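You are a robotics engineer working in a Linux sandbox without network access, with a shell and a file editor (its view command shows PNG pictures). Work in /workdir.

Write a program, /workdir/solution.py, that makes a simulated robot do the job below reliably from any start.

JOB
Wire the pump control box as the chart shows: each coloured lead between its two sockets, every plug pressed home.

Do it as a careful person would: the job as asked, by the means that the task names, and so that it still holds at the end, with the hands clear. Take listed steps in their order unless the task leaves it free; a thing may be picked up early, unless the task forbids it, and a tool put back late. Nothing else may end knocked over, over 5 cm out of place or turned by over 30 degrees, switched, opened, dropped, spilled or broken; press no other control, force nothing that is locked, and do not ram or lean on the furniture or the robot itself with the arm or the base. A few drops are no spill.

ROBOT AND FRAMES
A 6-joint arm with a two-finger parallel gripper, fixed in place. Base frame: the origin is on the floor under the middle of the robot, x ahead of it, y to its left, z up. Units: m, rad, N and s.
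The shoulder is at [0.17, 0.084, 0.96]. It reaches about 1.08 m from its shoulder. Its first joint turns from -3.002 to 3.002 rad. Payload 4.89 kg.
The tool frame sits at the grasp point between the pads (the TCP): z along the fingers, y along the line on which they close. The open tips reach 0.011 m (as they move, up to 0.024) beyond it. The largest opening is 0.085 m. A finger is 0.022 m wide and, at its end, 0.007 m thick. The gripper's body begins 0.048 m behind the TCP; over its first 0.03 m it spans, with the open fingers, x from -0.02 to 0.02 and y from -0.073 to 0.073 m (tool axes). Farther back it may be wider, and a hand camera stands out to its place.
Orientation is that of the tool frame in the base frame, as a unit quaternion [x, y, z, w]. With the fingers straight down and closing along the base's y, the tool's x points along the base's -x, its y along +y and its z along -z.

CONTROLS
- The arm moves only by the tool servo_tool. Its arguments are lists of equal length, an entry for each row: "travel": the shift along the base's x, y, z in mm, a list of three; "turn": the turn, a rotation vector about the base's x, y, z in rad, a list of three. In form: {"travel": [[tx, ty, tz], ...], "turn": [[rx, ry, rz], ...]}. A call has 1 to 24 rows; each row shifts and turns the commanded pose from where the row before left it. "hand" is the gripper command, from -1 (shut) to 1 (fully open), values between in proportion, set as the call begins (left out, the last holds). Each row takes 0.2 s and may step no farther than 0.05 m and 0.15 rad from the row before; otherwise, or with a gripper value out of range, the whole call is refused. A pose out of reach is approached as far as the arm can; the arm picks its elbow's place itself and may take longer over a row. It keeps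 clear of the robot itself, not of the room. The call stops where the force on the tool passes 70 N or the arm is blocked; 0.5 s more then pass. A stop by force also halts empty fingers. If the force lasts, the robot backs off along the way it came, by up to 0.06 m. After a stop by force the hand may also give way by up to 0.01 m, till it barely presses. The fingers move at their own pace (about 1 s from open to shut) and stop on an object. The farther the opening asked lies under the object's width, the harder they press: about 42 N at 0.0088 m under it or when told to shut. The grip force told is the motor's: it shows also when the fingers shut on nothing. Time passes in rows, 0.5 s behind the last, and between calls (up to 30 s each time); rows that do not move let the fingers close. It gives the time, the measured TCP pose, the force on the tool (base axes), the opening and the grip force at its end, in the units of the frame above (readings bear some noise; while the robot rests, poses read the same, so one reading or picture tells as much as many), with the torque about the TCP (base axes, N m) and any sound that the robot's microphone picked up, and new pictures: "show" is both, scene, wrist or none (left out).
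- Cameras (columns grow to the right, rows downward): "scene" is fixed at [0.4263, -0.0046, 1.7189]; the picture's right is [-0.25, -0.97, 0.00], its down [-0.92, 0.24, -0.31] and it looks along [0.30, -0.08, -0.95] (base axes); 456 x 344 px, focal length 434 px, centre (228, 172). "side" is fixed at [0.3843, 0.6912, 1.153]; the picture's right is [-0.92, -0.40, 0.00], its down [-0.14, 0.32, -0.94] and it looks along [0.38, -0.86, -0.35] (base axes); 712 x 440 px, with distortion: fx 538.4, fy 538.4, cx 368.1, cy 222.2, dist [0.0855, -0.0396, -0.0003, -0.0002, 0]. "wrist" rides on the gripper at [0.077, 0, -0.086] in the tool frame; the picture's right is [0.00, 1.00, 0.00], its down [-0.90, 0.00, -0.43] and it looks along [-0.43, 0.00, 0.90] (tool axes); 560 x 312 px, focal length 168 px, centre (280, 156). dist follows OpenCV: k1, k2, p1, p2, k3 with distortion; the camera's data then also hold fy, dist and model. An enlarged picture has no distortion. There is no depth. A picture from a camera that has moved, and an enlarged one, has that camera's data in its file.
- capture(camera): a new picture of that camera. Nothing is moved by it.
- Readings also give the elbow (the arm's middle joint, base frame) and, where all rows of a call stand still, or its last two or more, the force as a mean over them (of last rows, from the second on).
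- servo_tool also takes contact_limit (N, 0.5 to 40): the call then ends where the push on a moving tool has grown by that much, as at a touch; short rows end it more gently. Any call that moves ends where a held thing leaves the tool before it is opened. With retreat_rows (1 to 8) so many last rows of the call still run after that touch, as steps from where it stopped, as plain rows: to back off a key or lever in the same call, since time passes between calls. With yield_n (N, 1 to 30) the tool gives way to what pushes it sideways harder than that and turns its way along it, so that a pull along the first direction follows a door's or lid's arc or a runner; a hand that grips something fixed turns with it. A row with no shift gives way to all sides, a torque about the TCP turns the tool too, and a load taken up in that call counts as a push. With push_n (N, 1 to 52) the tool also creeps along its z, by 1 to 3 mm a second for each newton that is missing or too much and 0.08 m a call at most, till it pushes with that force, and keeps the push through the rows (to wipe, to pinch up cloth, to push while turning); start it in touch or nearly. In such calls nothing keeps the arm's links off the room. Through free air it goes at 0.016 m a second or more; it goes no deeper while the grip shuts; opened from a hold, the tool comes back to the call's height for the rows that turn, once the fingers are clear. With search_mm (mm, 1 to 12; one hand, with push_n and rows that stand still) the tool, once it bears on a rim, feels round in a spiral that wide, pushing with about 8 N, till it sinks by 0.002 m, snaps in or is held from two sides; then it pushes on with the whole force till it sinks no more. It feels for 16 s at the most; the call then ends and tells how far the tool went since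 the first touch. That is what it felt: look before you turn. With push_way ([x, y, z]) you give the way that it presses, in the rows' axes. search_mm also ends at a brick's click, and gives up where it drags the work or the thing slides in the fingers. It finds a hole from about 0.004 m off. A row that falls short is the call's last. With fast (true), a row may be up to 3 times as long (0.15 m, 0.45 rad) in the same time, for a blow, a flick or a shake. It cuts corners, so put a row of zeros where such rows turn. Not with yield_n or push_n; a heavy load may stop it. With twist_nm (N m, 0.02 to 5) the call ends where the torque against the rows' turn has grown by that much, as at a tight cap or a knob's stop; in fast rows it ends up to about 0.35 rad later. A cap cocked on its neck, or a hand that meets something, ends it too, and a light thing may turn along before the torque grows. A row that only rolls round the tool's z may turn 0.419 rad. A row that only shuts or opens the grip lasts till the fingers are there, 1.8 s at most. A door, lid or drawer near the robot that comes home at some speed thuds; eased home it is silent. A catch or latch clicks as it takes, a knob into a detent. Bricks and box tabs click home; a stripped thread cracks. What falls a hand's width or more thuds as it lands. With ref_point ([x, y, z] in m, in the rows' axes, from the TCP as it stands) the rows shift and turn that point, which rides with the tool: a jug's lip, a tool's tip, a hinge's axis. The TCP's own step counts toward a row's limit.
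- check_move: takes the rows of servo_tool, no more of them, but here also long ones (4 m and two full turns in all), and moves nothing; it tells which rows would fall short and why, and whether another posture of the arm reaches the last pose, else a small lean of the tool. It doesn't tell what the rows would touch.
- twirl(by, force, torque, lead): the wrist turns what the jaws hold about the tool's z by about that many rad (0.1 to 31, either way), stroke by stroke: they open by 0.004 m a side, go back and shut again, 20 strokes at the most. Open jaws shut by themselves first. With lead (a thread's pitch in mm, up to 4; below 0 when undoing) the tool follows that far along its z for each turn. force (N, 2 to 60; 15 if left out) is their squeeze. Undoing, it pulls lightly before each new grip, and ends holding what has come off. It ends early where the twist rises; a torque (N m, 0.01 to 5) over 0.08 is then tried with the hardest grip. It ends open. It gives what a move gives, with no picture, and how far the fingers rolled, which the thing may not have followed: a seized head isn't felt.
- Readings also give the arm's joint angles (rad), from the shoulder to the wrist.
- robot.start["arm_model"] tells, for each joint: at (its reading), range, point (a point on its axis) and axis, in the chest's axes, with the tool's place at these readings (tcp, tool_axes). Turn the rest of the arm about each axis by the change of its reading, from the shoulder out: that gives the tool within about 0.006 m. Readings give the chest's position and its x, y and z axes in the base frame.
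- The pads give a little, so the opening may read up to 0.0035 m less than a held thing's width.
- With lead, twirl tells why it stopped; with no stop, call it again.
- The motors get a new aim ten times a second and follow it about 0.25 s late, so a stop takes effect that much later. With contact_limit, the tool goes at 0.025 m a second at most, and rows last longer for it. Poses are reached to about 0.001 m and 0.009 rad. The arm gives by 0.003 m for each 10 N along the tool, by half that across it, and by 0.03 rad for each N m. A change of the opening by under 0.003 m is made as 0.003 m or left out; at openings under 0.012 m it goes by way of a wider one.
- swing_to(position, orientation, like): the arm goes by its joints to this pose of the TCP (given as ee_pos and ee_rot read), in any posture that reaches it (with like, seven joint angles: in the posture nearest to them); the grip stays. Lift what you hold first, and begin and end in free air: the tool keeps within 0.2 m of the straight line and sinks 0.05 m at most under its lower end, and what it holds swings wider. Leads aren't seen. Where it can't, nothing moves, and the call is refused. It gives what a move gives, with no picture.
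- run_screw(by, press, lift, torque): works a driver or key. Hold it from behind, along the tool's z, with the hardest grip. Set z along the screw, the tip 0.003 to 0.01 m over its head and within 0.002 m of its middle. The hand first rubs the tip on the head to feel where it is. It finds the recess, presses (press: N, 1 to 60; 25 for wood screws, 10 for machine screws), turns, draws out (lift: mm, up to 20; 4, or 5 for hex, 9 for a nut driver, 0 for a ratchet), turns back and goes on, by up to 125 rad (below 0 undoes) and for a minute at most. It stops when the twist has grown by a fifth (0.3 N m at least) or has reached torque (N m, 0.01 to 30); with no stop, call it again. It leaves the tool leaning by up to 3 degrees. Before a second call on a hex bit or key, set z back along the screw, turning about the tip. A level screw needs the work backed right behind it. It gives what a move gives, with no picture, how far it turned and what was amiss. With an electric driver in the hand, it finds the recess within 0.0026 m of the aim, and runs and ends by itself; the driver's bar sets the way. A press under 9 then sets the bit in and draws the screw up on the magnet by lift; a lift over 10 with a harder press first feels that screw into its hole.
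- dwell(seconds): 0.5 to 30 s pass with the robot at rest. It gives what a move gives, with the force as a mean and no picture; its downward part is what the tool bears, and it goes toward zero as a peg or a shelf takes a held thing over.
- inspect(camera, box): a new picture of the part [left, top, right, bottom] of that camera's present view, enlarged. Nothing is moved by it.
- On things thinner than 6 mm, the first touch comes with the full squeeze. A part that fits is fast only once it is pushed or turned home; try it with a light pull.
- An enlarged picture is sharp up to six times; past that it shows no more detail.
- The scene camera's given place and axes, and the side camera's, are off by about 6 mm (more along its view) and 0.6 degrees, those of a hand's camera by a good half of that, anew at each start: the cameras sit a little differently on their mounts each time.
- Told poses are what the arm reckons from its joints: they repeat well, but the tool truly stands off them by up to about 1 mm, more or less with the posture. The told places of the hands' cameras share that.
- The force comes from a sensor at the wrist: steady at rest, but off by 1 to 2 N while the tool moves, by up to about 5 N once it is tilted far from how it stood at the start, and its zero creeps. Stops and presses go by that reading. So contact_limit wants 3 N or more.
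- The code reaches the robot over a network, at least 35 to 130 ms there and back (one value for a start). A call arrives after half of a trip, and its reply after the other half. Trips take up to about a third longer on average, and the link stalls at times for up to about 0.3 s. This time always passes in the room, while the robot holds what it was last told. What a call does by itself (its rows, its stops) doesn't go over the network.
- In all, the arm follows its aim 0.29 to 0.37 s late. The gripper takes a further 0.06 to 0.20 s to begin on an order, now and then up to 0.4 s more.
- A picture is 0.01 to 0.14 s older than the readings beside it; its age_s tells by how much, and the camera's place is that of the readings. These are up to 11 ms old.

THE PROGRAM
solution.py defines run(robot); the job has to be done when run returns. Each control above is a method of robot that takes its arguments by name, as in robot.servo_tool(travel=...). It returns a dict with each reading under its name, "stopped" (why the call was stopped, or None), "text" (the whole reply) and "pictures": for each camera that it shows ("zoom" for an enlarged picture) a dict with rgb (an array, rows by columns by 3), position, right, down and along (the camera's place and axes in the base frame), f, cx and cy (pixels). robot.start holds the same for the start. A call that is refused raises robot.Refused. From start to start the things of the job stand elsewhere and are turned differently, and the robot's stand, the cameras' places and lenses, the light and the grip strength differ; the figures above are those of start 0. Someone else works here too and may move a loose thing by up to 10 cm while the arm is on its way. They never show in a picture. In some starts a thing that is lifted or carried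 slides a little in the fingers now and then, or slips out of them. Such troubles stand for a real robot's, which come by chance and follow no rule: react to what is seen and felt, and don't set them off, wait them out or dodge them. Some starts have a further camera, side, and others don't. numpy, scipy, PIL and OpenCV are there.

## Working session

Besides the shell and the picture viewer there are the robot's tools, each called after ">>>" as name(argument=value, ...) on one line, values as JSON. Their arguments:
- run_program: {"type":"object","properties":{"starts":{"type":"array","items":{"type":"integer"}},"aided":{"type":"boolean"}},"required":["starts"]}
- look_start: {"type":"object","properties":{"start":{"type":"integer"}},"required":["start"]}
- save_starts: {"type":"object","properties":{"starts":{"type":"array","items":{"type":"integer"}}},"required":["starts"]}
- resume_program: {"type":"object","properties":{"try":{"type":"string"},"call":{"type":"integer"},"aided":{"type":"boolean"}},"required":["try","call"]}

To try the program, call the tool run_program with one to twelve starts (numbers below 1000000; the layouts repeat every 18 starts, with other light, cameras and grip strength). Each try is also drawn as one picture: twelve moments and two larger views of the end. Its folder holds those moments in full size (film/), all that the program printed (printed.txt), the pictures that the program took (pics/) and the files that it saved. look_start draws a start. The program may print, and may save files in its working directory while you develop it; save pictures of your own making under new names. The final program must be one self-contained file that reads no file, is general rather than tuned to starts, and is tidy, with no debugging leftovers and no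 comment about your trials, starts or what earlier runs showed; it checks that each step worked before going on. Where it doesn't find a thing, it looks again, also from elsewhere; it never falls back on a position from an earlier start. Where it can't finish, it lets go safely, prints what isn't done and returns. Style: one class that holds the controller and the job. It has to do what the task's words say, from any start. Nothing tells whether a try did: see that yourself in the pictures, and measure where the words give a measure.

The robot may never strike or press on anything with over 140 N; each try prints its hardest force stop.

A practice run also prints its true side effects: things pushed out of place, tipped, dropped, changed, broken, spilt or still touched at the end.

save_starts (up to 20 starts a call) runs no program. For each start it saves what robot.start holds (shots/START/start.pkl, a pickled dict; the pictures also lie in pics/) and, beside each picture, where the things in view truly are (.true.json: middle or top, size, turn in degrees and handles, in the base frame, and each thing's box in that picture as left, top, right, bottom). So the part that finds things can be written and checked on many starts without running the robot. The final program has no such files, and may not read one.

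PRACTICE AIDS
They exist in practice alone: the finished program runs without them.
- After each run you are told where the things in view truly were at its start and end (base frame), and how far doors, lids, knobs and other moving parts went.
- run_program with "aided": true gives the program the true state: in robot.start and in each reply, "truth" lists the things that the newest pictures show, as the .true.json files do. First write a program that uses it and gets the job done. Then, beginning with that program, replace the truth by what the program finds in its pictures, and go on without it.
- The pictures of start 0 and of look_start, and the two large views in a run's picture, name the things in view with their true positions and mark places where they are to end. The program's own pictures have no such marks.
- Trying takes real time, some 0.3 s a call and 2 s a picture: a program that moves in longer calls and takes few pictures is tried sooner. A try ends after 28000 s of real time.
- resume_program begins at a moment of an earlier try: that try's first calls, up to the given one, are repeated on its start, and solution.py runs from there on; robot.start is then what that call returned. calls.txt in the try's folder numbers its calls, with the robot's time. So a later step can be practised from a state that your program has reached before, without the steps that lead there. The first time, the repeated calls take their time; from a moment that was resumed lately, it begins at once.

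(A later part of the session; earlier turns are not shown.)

```bash
cd /workdir; ls; ls dev runs; wc dev/job.py; cat dev/job.py | head -520
```

```text
dev
pics
runs
shots
solution.py
start0
dev:
__pycache__
core.py
dbg.py
job.py
last.sh
lib.py
m1.png
m2.png
mont.py
pk.py
plugs.py
states
t1.py
t10.py
t11.py
t12.py
t13.py
t2.py
t3.py
t4.py
t5.py
t6.py
t7.py
t8.py
t9.py
vis.py

runs:
002_start0
003_start0
004_start0
005_start0
006_start0
007_start0
008_start0
008_start17
009_start1
009_start12
009_start13
009_start15
009_start3
009_start4
009_start5
009_start7
009_start8
009_start9
010_start12
011_start12
012_start12
013_start1
 1063  6574 53732 dev/job.py
"""Wires the pump control box as its chart shows, guided by the wrist camera and by touch."""
from collections import namedtuple
from itertools import product

import cv2
import numpy as np
from scipy.optimize import least_squares
from scipy.spatial.transform import Rotation

UP = np.array([0.0, 0.0, 1.0])

# The box, in mm from the middle of its socket tops: towards its back, towards its left.
SOCKETS = {
    "mains L": (51, 116), "mains N": (-5, 116), "mains E": (-61, 116),
    "switch IN": (53, 62), "switch OUT": (53, 24), "overload IN": (53, -24), "overload OUT": (53, -62),
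    "motor COM": (58, -116), "motor START": (16, -116), "motor MAIN": (-26, -116), "motor E": (-68, -116),
    "capacitor A": (-27, 46), "capacitor B": (-27, 0), "capacitor C": (-27, -46)}
NAMES = list(SOCKETS)
LAYOUT = np.array([(*place, 0) for place in SOCKETS.values()]) / 1000
# Its solid parts as front, back, right, left and top: five socket blocks, then walls, glands and feet.
PARTS = np.array([
    (-87, 87, 96, 136, 0), (26, 87, 4, 82, 0), (26, 87, -82, -4, 0), (-57, 8, -71, 71, 0), (-94, 90, -136, -96, 0),
    (-113, 105, 146, 150, -8), (-113, 105, -150, -146, -8), (-113, -109, -150, 150, -8), (101, 105, -150, 150, -8),
    (23, 47, 150, 168, -10), (23, 47, -168, -150, -10), (-113, 105, -150, 150, -38),
    (-133, 125, 98, 122, -36), (-133, 125, -122, -98, -36)]) / 1000
BOX_HEIGHT = 0.042
CHART_TILT, CHART_SCALE = np.radians(60), 1.135

# A plug is told by its shoulder, where the pin leaves the body, and its axis from there to the cable.
Plug = namedtuple("Plug", "shoulder axis")
# A grasp: the side of the plug that the hand is on, and the angle in degrees from the fingers to the pin.
Grasp = namedtuple("Grasp", "plug side pitch depth")
PIN, BODY, RADIUS = 0.0095, 0.024, 0.0065
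SPREAD = 0.042  # between the plugs of a lead at rest
COLOURS = {
    "brown": (0.49, 0.30, 0.21), "red": (0.64, 0.18, 0.18), "orange": (0.58, 0.32, 0.10),
    "green": (0.22, 0.55, 0.23), "blue": (0.15, 0.29, 0.56), "purple": (0.32, 0.20, 0.48),
    "black": (0.333, 0.333, 0.334)}
BENCH_TINTS = ((0.37, 0.35, 0.28), (0.40, 0.36, 0.24), (0.47, 0.38, 0.15))

# The hand, in tool axes.
EYE = np.array([0.077, 0, -0.086])
EYE_AXES = np.array([[0, -0.9026, -0.4305], [1, 0, 0], [0, -0.4305, 0.9026]])
PAD_CORNER = np.array([-0.011, 0, 0.024])
WIDE, AJAR, SHUT = 0.085, 0.025, 0.0


def unit(v):
    v = np.asarray(v, float)
    return v / (np.linalg.norm(v, axis=-1, keepdims=True) + 1e-12)


def spin(vector):
    return Rotation.from_rotvec(vector).as_matrix()


def frame(z, x):
    z = unit(z)
    x = unit(x - z * np.dot(x, z))
    return np.column_stack([x, np.cross(z, x), z])


def project(view, points):
    d = (points - view["eye"]) @ view["axes"]
    return view["centre"] + view["f"] * d[..., :2] / np.maximum(d[..., 2:], 1e-3)


def sample(image, pixels):
    flat = pixels.reshape(-1, 2).astype(np.float32)
    grid = np.pad(flat, ((0, -len(flat) % 256), (0, 0))).reshape(-1, 256, 2)
    values = cv2.remap(image, grid, None, cv2.INTER_LINEAR, borderMode=cv2.BORDER_REPLICATE)
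    return values.reshape(-1, *image.shape[2:])[:len(flat)].reshape(*pixels.shape[:-1], *image.shape[2:])


def in_view(view, pixels, margin=0):
    height, width = view["rgb"].shape[:2]
    return np.all((pixels >= margin) & (pixels <= np.array([width, height]) - 1 - margin), axis=-1)


def mounted(view, mount):
    """The view with the camera's told place corrected by a shift and a turn in its own axes."""
    eye, axes = view["told"]
    return dict(view, eye=eye + axes @ mount[:3], axes=axes @ spin(mount[3:]))


def plane_grid(origin, axes, half, step):
    a, b = (np.arange(-round(h / step), round(h / step) + 1) * step for h in np.broadcast_to(half, 2))
    return origin + a[:, None, None] * axes[:, 0] + b[None, :, None] * axes[:, 1]


def block_of_points(low, high, step):
    return np.stack(np.meshgrid(*(np.arange(a, b, step) for a, b in zip(low, high))), -1).reshape(-1, 3)


def peaks(score, threshold, size, most):
    rows, cols = np.nonzero((score >= cv2.dilate(score, np.ones((size, size)))) & (score > threshold))
    order = np.argsort(-score[rows, cols])[:most]
    return rows[order], cols[order]


def ring_score(view, grid, step):
    """How much each point of a level grid looks like the middle of a socket's brass ring."""
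    pixels = project(view, grid)
    rgb = sample(view["rgb"], pixels)
    yellow = (rgb[..., :2].mean(-1) - rgb[..., 2]) / (rgb.mean(-1) + 40)
    n = round(0.008 / step)
    r = np.hypot(*np.mgrid[-n:n + 1, -n:n + 1]) * step
    ring = np.clip((0.001 - abs(r - 0.005)) / max(step, 0.0005) + 0.5, 0, 1).astype(np.float32)
    return np.pad(cv2.matchTemplate(yellow, ring, cv2.TM_CCOEFF_NORMED), n) * in_view(view, pixels, 8)


def find_ring(view, point, reach):
    """The middle of the ring within reach of the point and level with it, or None."""
    step = 0.00025
    grid = plane_grid(point, np.eye(3), reach + 0.008, step)
    score = ring_score(view, grid, step)
    r, c = np.unravel_index(np.argmax(score), score.shape)
    if score[r, c] < 0.5 or score[r - 1:r + 2, c - 1:c + 2].min() <= 0:
        return None
    offset = [0.5 * (a - b) / (a - 2 * score[r, c] + b - 1e-9) * step
              for a, b in (score[[r - 1, r + 1], c], score[r, [c - 1, c + 1]])]
    return grid[r, c] + [*offset, 0]


def find_dots(view, origin, axes):
    """The middles of the printed dots on a sheet in the given plane."""
    grid = plane_grid(origin, axes, (0.25, 0.36), 0.001)
    pixels = project(view, grid)
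    ink = np.log(sample(view["rgb"], pixels).min(-1) + 25)
    dot = np.clip(np.hypot(*np.mgrid[-13:14, -13:14]) - 7, 0, 1).astype(np.float32)
    score = np.pad(cv2.matchTemplate(ink, dot, cv2.TM_CCOEFF_NORMED), 13) * in_view(view, pixels, 5)
    return grid[peaks(score, 0.55, 15, 26)]


def match_layout(points, tolerance, scales):
    """Pairs of socket and point for the best way to shift, turn and scale the sockets onto 2-D points."""
    z, m = points @ [1, 1j], LAYOUT[:, :2] @ [1, 1j]
    i, j = np.triu_indices(len(z), 1)
    k, n = np.nonzero(abs(m[:, None] - m) > 0.1)
    turn = (z[j] - z[i])[:, None] / (m[n] - m[k])
    shift = z[i][:, None] - turn * m[k]
    likely = (abs(turn) > scales[0]) & (abs(turn) < scales[1])
    if not likely.any():
        return []
    placed = (turn[likely][:, None] * m + shift[likely][:, None]).astype(np.complex64)
    gap = np.full(placed.shape, np.inf, np.float32)
    for point in z.astype(np.complex64):
        np.minimum(gap, abs(placed - point), out=gap)
    best = np.argmax(np.clip(1 - (gap / tolerance) ** 2, 0, 1).sum(1))
    return [(s, np.argmin(abs(z - placed[best, s]))) for s in np.nonzero(gap[best] < tolerance)[0]]


def tint_distance(rgb, reference):
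    """How far white-balanced pixels are from a hue, allowing for some sheen."""
    level = rgb.mean(-1, keepdims=True)
    tint = (rgb - level) / (3 * level + 15)
    reference = np.float32(reference) - np.float32(1 / 3)
    share = np.clip(tint @ reference / (reference @ reference + 1e-9), 0.7, 1.25)
    return np.linalg.norm(tint - share[..., None] * reference, axis=-1)


def with_colour(view, colour, white):
    """The view with a map, from 0 to 1, of where it shows the colour; NaN where that cannot be told."""
    rgb = cv2.GaussianBlur(view["rgb"], (0, 0), 0.8) / np.float32(white / white.mean())
    own = tint_distance(rgb, COLOURS[colour])
    if colour != "black":
        others = [tint for name, tint in COLOURS.items() if name != colour] + list(BENCH_TINTS)
        shown = np.clip(0.5 + (np.min([tint_distance(rgb, tint) for tint in others], 0) - own) / 0.04, 0, 1)
        return dict(view, smooth=rgb, map=np.float32(np.where(view["fingers"], np.nan, shown)))

    def filtered(image, how, width):
        size = int(width * view["f"] / view["range"]) | 1
        return cv2.morphologyEx(image, how, np.ones((size, size)))

    level = rgb.mean(-1)
    dark = np.clip(np.log(0.75 * (filtered(level, cv2.MORPH_CLOSE, 0.04) + 5) / (level + 5)) / np.log(1.5), 0, 1)
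    shown = filtered(dark * np.clip((0.11 - own) / 0.05, 0, 1), cv2.MORPH_CLOSE, 0.0025)
    unsure = view["fingers"] | view["hollows"] & (shown > 0.3)
    return dict(view, smooth=rgb, map=np.float32(np.where(unsure, np.nan, shown)))


def covered(view, *solids):
    """Which pixels the convex solids, each given by its corners, cover."""
    mask = np.zeros(view["rgb"].shape[:2], np.uint8)
    for corners in solids:
        cv2.fillConvexPoly(mask, cv2.convexHull(np.int32(np.round(project(view, corners)))), 1)
    return mask > 0


def finger_corners(opening):
    y = opening / 2
    tip = np.sqrt(0.057 ** 2 - (y - RADIUS) ** 2) - 0.033
    outline = ((y, tip), (y + 0.008, tip), (y + 0.022, tip - 0.025), (0.075, -0.05), (y, -0.05))
    return np.array([[(x, sign * y, z) for x in (-0.012, 0.012) for y, z in outline] for sign in (-1, 1)])


def plug_outline():
    """Points of a plug's outline: place along it, radius, angle round it and the way out of it."""
    rows = [(s, 6.28 if s < 12 else 6.42, 0, 0, 1) for s in (2.5, 5, 8, 11, 14, 17, 19.5, 21.5)]
    rows += [(28, 3.65, 0, 0, 1), (31, 3.1, 0, 0, 1), (36, 1.9, 0, 0, 1), (23.5, 6.0, 35, 1, 0.6)]
    rows += [(0, 6.2, -angle, -1, 0.3) for angle in (35, 50, 60)]
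    rows = np.array(rows + [(s, r, 180 - angle, t, -n) for s, r, angle, t, n in rows], float)
    return rows[:, 0] / 1000, rows[:, 1] / 1000, np.radians(rows[:, 2]), unit(rows[:, 3:])


OUTLINE = plug_outline()


def outline_pixels(view, shoulder, axis, offsets):
    """For many plug poses, where the outline shows when it is moved outwards by each of the offsets."""
    along, radius, angle, normal = OUTLINE
    sight = unit(shoulder + BODY / 2 * axis - view["eye"])
    side = unit(np.cross(axis, sight))
    lengthwise = np.cross(sight, side)
    rim = np.cross(axis, side)
    rim *= np.sign(np.sum(rim * lengthwise, -1, keepdims=True))
    basis = np.stack([shoulder, axis, side, rim, lengthwise], 1)
    none = np.zeros_like(along)
    edge = np.column_stack([none + 1, along, radius * np.cos(angle), radius * np.sin(angle), none])
    out = np.column_stack([none, none, normal[:, 1], none, normal[:, 0]])
    probes = np.vstack([edge + out * np.maximum(offset, -radius)[:, None] for offset in offsets])
    return project(view, probes @ basis).reshape(len(axis), len(offsets), -1, 2)


def colour_at(view, pixels):
    return np.where(in_view(view, pixels), sample(view["map"], pixels), np.nan)


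def plug_score(view, shoulder, axis, margin):
    """For many plug poses, how well the view's colour lies inside their outline and ends at it."""
    inside, outside = colour_at(view, outline_pixels(view, shoulder, axis, (-margin, margin))).swapaxes(0, 1)
    core = colour_at(view, project(view, shoulder[:, None] + axis[:, None] * np.arange(0.003, 0.03, 0.006)[:, None]))
    return 0.75 * np.nan_to_num(inside - outside).mean(1) + 0.25 * np.nan_to_num(core).mean(1)


def score_of(views, plug):
    return np.mean([plug_score(view, plug.shoulder[None], plug.axis[None], 0.0012)[0] for view in views])


def plug_edges(view, plug, reach):
    """The sharp edges near the plug's outline: which points have one, its pixel and its normal."""
    offsets = np.arange(-reach - 0.0008, reach + 0.0009, 0.0002)
    pixels = outline_pixels(view, plug.shoulder[None], plug.axis[None], offsets)[0]
    shown, rgb = colour_at(view, pixels), np.sqrt(sample(view["smooth"], pixels))
    border = np.nan_to_num(shown[:-8] * (1 - 0.85 * shown[8:]))
    weight = np.linalg.norm(rgb[5:-3] - rgb[3:-5], axis=-1) ** 3 * border
    places = np.arange(len(weight))[:, None]
    best = weight.argmax(0)
    weight = weight * (abs(places - best) <= 4)
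    clean = (weight.max(0) > 0.005) & (best > 0) & (best < len(weight) - 1) & np.isfinite(shown).all(0)
    edge = np.sum(weight[..., None] * pixels[4:-4], 0) / (weight.sum(0)[:, None] + 1e-9)
    return clean, edge[clean], unit(pixels[-1] - pixels[0])[clean]


def fit_plug(views, plug, placing):
    """The plug moved so that its outline lies on the edges in the views."""
    def moved(x):
        change = x @ placing.freedom
        axis = unit(plug.axis + change[3:])
        return Plug(middle(plug) + change[:3] - BODY / 2 * axis, axis)

    def misfit(x):
        shoulder, axis = moved(x)
        errors = [np.sum((outline_pixels(view, shoulder[None], axis[None], [0])[0, 0, clean] - edge) * normal, -1)
                  * np.linalg.norm(shoulder - view["eye"]) / view["f"] / 0.0002 for view, (clean, edge, normal) in zip(views, edges)]
        return np.concatenate(errors + [x])

    x = np.zeros(len(placing.freedom))
    for reach in (0.004, 0.003, 0.002, 0.0014):
        edges = [plug_edges(view, moved(x), reach) for view in views]
        x = least_squares(misfit, x, loss="soft_l1" if reach > 0.002 else "cauchy", max_nfev=12).x
    return moved(x)


def directions(count, lowest):
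    """Directions spread evenly over the sphere, down to the given height on it."""
    k = np.arange(count)
    rise = 1 - (1 - lowest) * (k + 0.5) / count
    return np.column_stack([np.sqrt(1 - rise ** 2) * np.cos(2.39996 * k), np.sqrt(1 - rise ** 2) * np.sin(2.39996 * k), rise])


# How a plug may be placed: the axes worth trying, and its likely shifts and axis changes from there.
Placing = namedtuple("Placing", "axes freedom")
ANYHOW = Placing(directions(130, -0.6), np.diag([0.005, 0.005, 0.005, 0.3, 0.3, 0.3]))
LYING = Placing(spin(np.outer(np.arange(24) * np.pi / 12, UP))[:, :, 0], ANYHOW.freedom[[0, 1, 3, 4]])
HANGING = Placing(directions(24, 0.75), np.diag([0.03, 0.03, 0.03, 0.1, 0.1, 0.1]))


def middle(plug):
    return plug.shoulder + BODY / 2 * plug.axis


def tip(plug):
    return plug.shoulder - PIN * plug.axis


def distinct(found):
    """The plugs from the best scored on, each only once."""
    kept = []
    for score, plug in sorted(found, key=lambda scored: -scored[0]):
        if all(np.linalg.norm(middle(plug) - middle(other)) > 0.011 for _, other in kept):
            kept.append((score, plug))
    return kept


def find_plugs(views, points, placing):
    """Scored plugs whose middles are near the points, the best first."""
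    thickness = np.zeros(len(points))
    for view in views:
        sure, maybe = view["map"] > 0.4, ~(view["map"] <= 0.4) & ~view["fingers"]
        inside = np.dstack([cv2.distanceTransform(np.uint8(mask), cv2.DIST_L2, 5) for mask in (sure, maybe)])
        pixels = project(view, points)
        depth = sample(inside, pixels).T * ((points - view["eye"]) @ view["axes"][:, 2]) / view["f"]
        keep = in_view(view, pixels) & (depth[1] > 0.003)
        points, thickness = points[keep], (thickness + np.minimum(depth[0], 0.006))[keep]
        if not len(points):
            return []
    seeds = points[np.argsort(-thickness)][:np.sum(thickness > 0.002 * len(views)) + 1]
    seeds = seeds[np.sort(np.unique(np.round(seeds / 0.004), axis=0, return_index=True)[1])][:45000 // len(placing.axes)]
    centre, axis = np.repeat(seeds, len(placing.axes), 0), np.tile(placing.axes, (len(seeds), 1))
    shoulder = centre - BODY / 2 * axis
    score = np.mean([plug_score(view, shoulder, axis, 0.0025) for view in views], 0)
    found = []
    while len(found) < 6 and score.max() > 0.3:
        i = np.argmax(score)
        plug = fit_plug(views, Plug(shoulder[i], axis[i]), placing)
        found.append((score_of(views, plug), plug))
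        score[(np.linalg.norm(centre - centre[i], axis=1) < 0.013) & (axis @ axis[i] > 0)] = 0
    return distinct(found)


def hand_balls(opening):
    """Balls (x, y, z, radius in tool axes) that stand for the fingers, the gripper and its camera."""
    y = opening / 2
    balls = [(x, y + out, z, 0) for x in (-0.011, 0, 0.011)
             for out, z in ((0, 0.0236), (0.007, 0.0236), (0, 0.016), (0.008, 0.016), (0, 0.008), (0.011, 0.008))]
    balls += [(0, y + 0.006, -0.004, 0.012), (0, y + 0.016, -0.022, 0.015), (0, 0.046, -0.045, 0.02),
              (0, 0.03, -0.068, 0.024), (-0.04, 0.004, -0.1, 0.026)]
    balls += [(x, -y, z, r) for x, y, z, r in balls]
    balls += [(0, 0, -0.066, 0.026), (0, 0, -0.1, 0.041), (0, 0, -0.14, 0.045), (0, 0, -0.19, 0.048),
              (0.083, 0, -0.098, 0.025), (0.055, 0, -0.11, 0.02)]
    return np.array(balls)


def plug_balls(plug):
    return np.array([(*(plug.shoulder + s * plug.axis), r) for s, r in
                     ((-0.007, 0.0025), (0.004, RADIUS), (0.012, RADIUS), (0.02, RADIUS), (0.03, 0.004))])


def grasp_pose(grasp):
    """The tool's pose for a grasp, with the pads' foremost corner the grasp's depth beyond the plug's axis."""
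    (shoulder, axis), pitch = grasp.plug, np.radians(grasp.pitch)
    side = frame(axis, grasp.side)[:, 0]
    R = frame(-np.cos(pitch) * axis - np.sin(pitch) * side, -np.sin(pitch) * axis + np.cos(pitch) * side)
    corner = shoulder + (0.003 + 0.022 * np.sin(pitch)) * axis - (grasp.depth + 0.022 * min(0, np.cos(pitch))) * side
    return corner - R @ PAD_CORNER, R


def way_off(side):
    """The way on which the hand comes to a plug and leaves it."""
    return unit(side + 0.4 * UP)


def upright_pose(held, point, side):
    """The tool's pose that stands the held plug's shoulder on the point, with the hand to that side."""
    R = frame(UP, side) @ frame(held.axis, -UP).T
    return point - R @ held.shoulder, R


def laid_pose(held, plug):
    """The tool's pose that lays the held plug as the given one, with the hand above it."""
    R = frame(plug.axis, UP) @ frame(held.axis, -UP).T
    return plug.shoulder - R @ held.shoulder, R


def twist(grasp, lean):
    """The cost of turning a standing plug about its axis between the grasp and the socket."""
    return 0.6 * (1 - grasp.side @ lean) * abs(grasp.plug.axis[2])


def shortfall(value, wanted):
    return np.maximum(0, 1 - value / wanted)


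def cheapest(options):
    """Of pairs of cost and choice, the choice that costs least; None if there is none."""
    return min(options, key=lambda option: option[0], default=(0, None))[1]


def in_hand(pose, plug):
    p, R = pose
    return Plug((plug.shoulder - p) @ R * [1, 0, 1], unit(plug.axis @ R * [1, 0, 1]))


def in_room(pose, held):
    p, R = pose
    return Plug(p + R @ held.shoulder, R @ held.axis)


def shifted(pose, by):
    return pose[0] + by, pose[1]


def view_pose(point, side, elevation, distance):
    """The tool's pose from which the camera sees the point a little beyond the fingertips."""
    look, lean = np.radians([elevation, elevation + 11])
    R = frame(-np.cos(lean) * side - np.sin(lean) * UP, np.sin(lean) * side - np.cos(lean) * UP)
    return point + (np.cos(look) * side + np.sin(look) * UP) * distance - R @ EYE, R


class Unfinished(Exception):
    """The job cannot go on."""


class BoxWiring:
    def __init__(self, robot):
        self.robot = robot
        self.state = robot.start
        self.mount = np.zeros(6)
        self.box = None
        self.chart = None
        self.white = np.ones(3)
        self.wiring = {}
        self.seated = set()
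        self.loose = {}
        self.overview = []
        self.held = None
        self.tried = []
        self.measure_arm(robot.start)

    # The arm

    def measure_arm(self, start):
        model = start["arm_model"]
        point, axis = np.array(model["point"]), np.array(model["axis"])
        self.shoulder = np.array(start["chest position"]) + point[0]
        self.upper_arm, self.forearm = np.linalg.norm(np.cross(point[3:5] - point[[1, 3]], axis[1]), axis=1)
        self.wrist_offset = (point[6] - point[0]) @ axis[1]
        self.wrist_link = (point[5] - point[6]) @ axis[5]
        self.hand_length = (model["tcp"] - point[5]) @ axis[6]
        self.roll_limit = model["range"][6][1] - 0.08

    @property
    def pose(self):
        return np.array(self.state["ee_pos"]), Rotation.from_quat(self.state["ee_rot"]).as_matrix()

    def wrist(self, p, z):
        """For a tool's place and z: the wrist's middle, the axis of the elbow and that of the wrist link."""
        centre = p - self.hand_length * z
        x, y, _ = centre - self.shoulder
        heading = np.arctan2(y, x) - np.arcsin(min(1, self.wrist_offset / np.hypot(x, y)))
        across = np.array([-np.sin(heading), np.cos(heading), 0])
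        return centre, across, unit(np.cross(across, z))

    def roll(self, pose):
        p, R = pose
        link = self.wrist(p, R[:, 2])[2]
        return np.arctan2(-link @ R[:, 1], link @ R[:, 0])

    def slack(self, pose):
        """How much farther the arm could stretch at the pose; below 0 where it cannot take it."""
        p, R = pose
        centre, across, link = self.wrist(p, R[:, 2])
        stretch = np.linalg.norm(centre + self.wrist_link * link - self.wrist_offset * across - self.shoulder)
        if abs(self.roll(pose)) > self.roll_limit or abs(across @ R[:, 2]) > 0.94 or stretch < 0.17:
            return -1
        return self.upper_arm + self.forearm - 0.008 - stretch

    def rows(self, poses, step=0.04):
        """Poses a row apart from the present one through the given ones, without winding up the wrist."""
        rows = []
        for a, b in zip([self.pose] + poses, poses):
            rolls = np.array([self.roll(a), self.roll(b)])
            n = int(np.linalg.norm(b[0] - a[0]) / step) + 1
            while True:
                leg = [a]
                for t in np.arange(1, n + 1) / n:
                    p, z = a[0] + t * (b[0] - a[0]), unit(a[1][:, 2] + t * (b[1][:, 2] - a[1][:, 2]))
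                    leg.append((p, frame(z, self.wrist(p, z)[2]) @ spin(UP * (rolls @ [1 - t, t]))))
                turn = max(np.arccos(min(1, (np.sum(u[1] * v[1]) - 1) / 2)) for u, v in zip(leg, leg[1:]))
                if turn < 0.145:
                    break
                n = max(n + 1, int(n * turn / 0.145))
            rows += leg[1:]
        return rows

    def servo(self, poses, step=0.04, **options):
        """Moves straight through the poses; tells whether the move ran to its end."""
        rows = [self.pose] + self.rows(poses, step)
        travel = [((b[0] - a[0]) * 1000).tolist() for a, b in zip(rows, rows[1:])]
        turn = [Rotation.from_matrix(b[1] @ a[1].T).as_rotvec().tolist() for a, b in zip(rows, rows[1:])]
        for i in range(0, len(travel), 24):
            self.state = self.robot.servo_tool(travel=travel[i:i + 24], turn=turn[i:i + 24], **options)
            if self.state["stopped"]:
                return False
        return True

    def stay(self, rows=1, **options):
        still = [[0, 0, 0]] * rows
        self.state = self.robot.servo_tool(travel=still, turn=still, **options)

    def grip(self, opening):
        if abs(self.state["opening"] - opening) > 0.002:
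            self.stay(hand=2 * opening / WIDE - 1)

    # The room

    @property
    def box_axes(self):
        return spin(UP * self.box[3])

    @property
    def front(self):
        return -self.box_axes[:, 0]

    @property
    def bench(self):
        return self.box[2] - BOX_HEIGHT

    def sockets(self, box=None):
```

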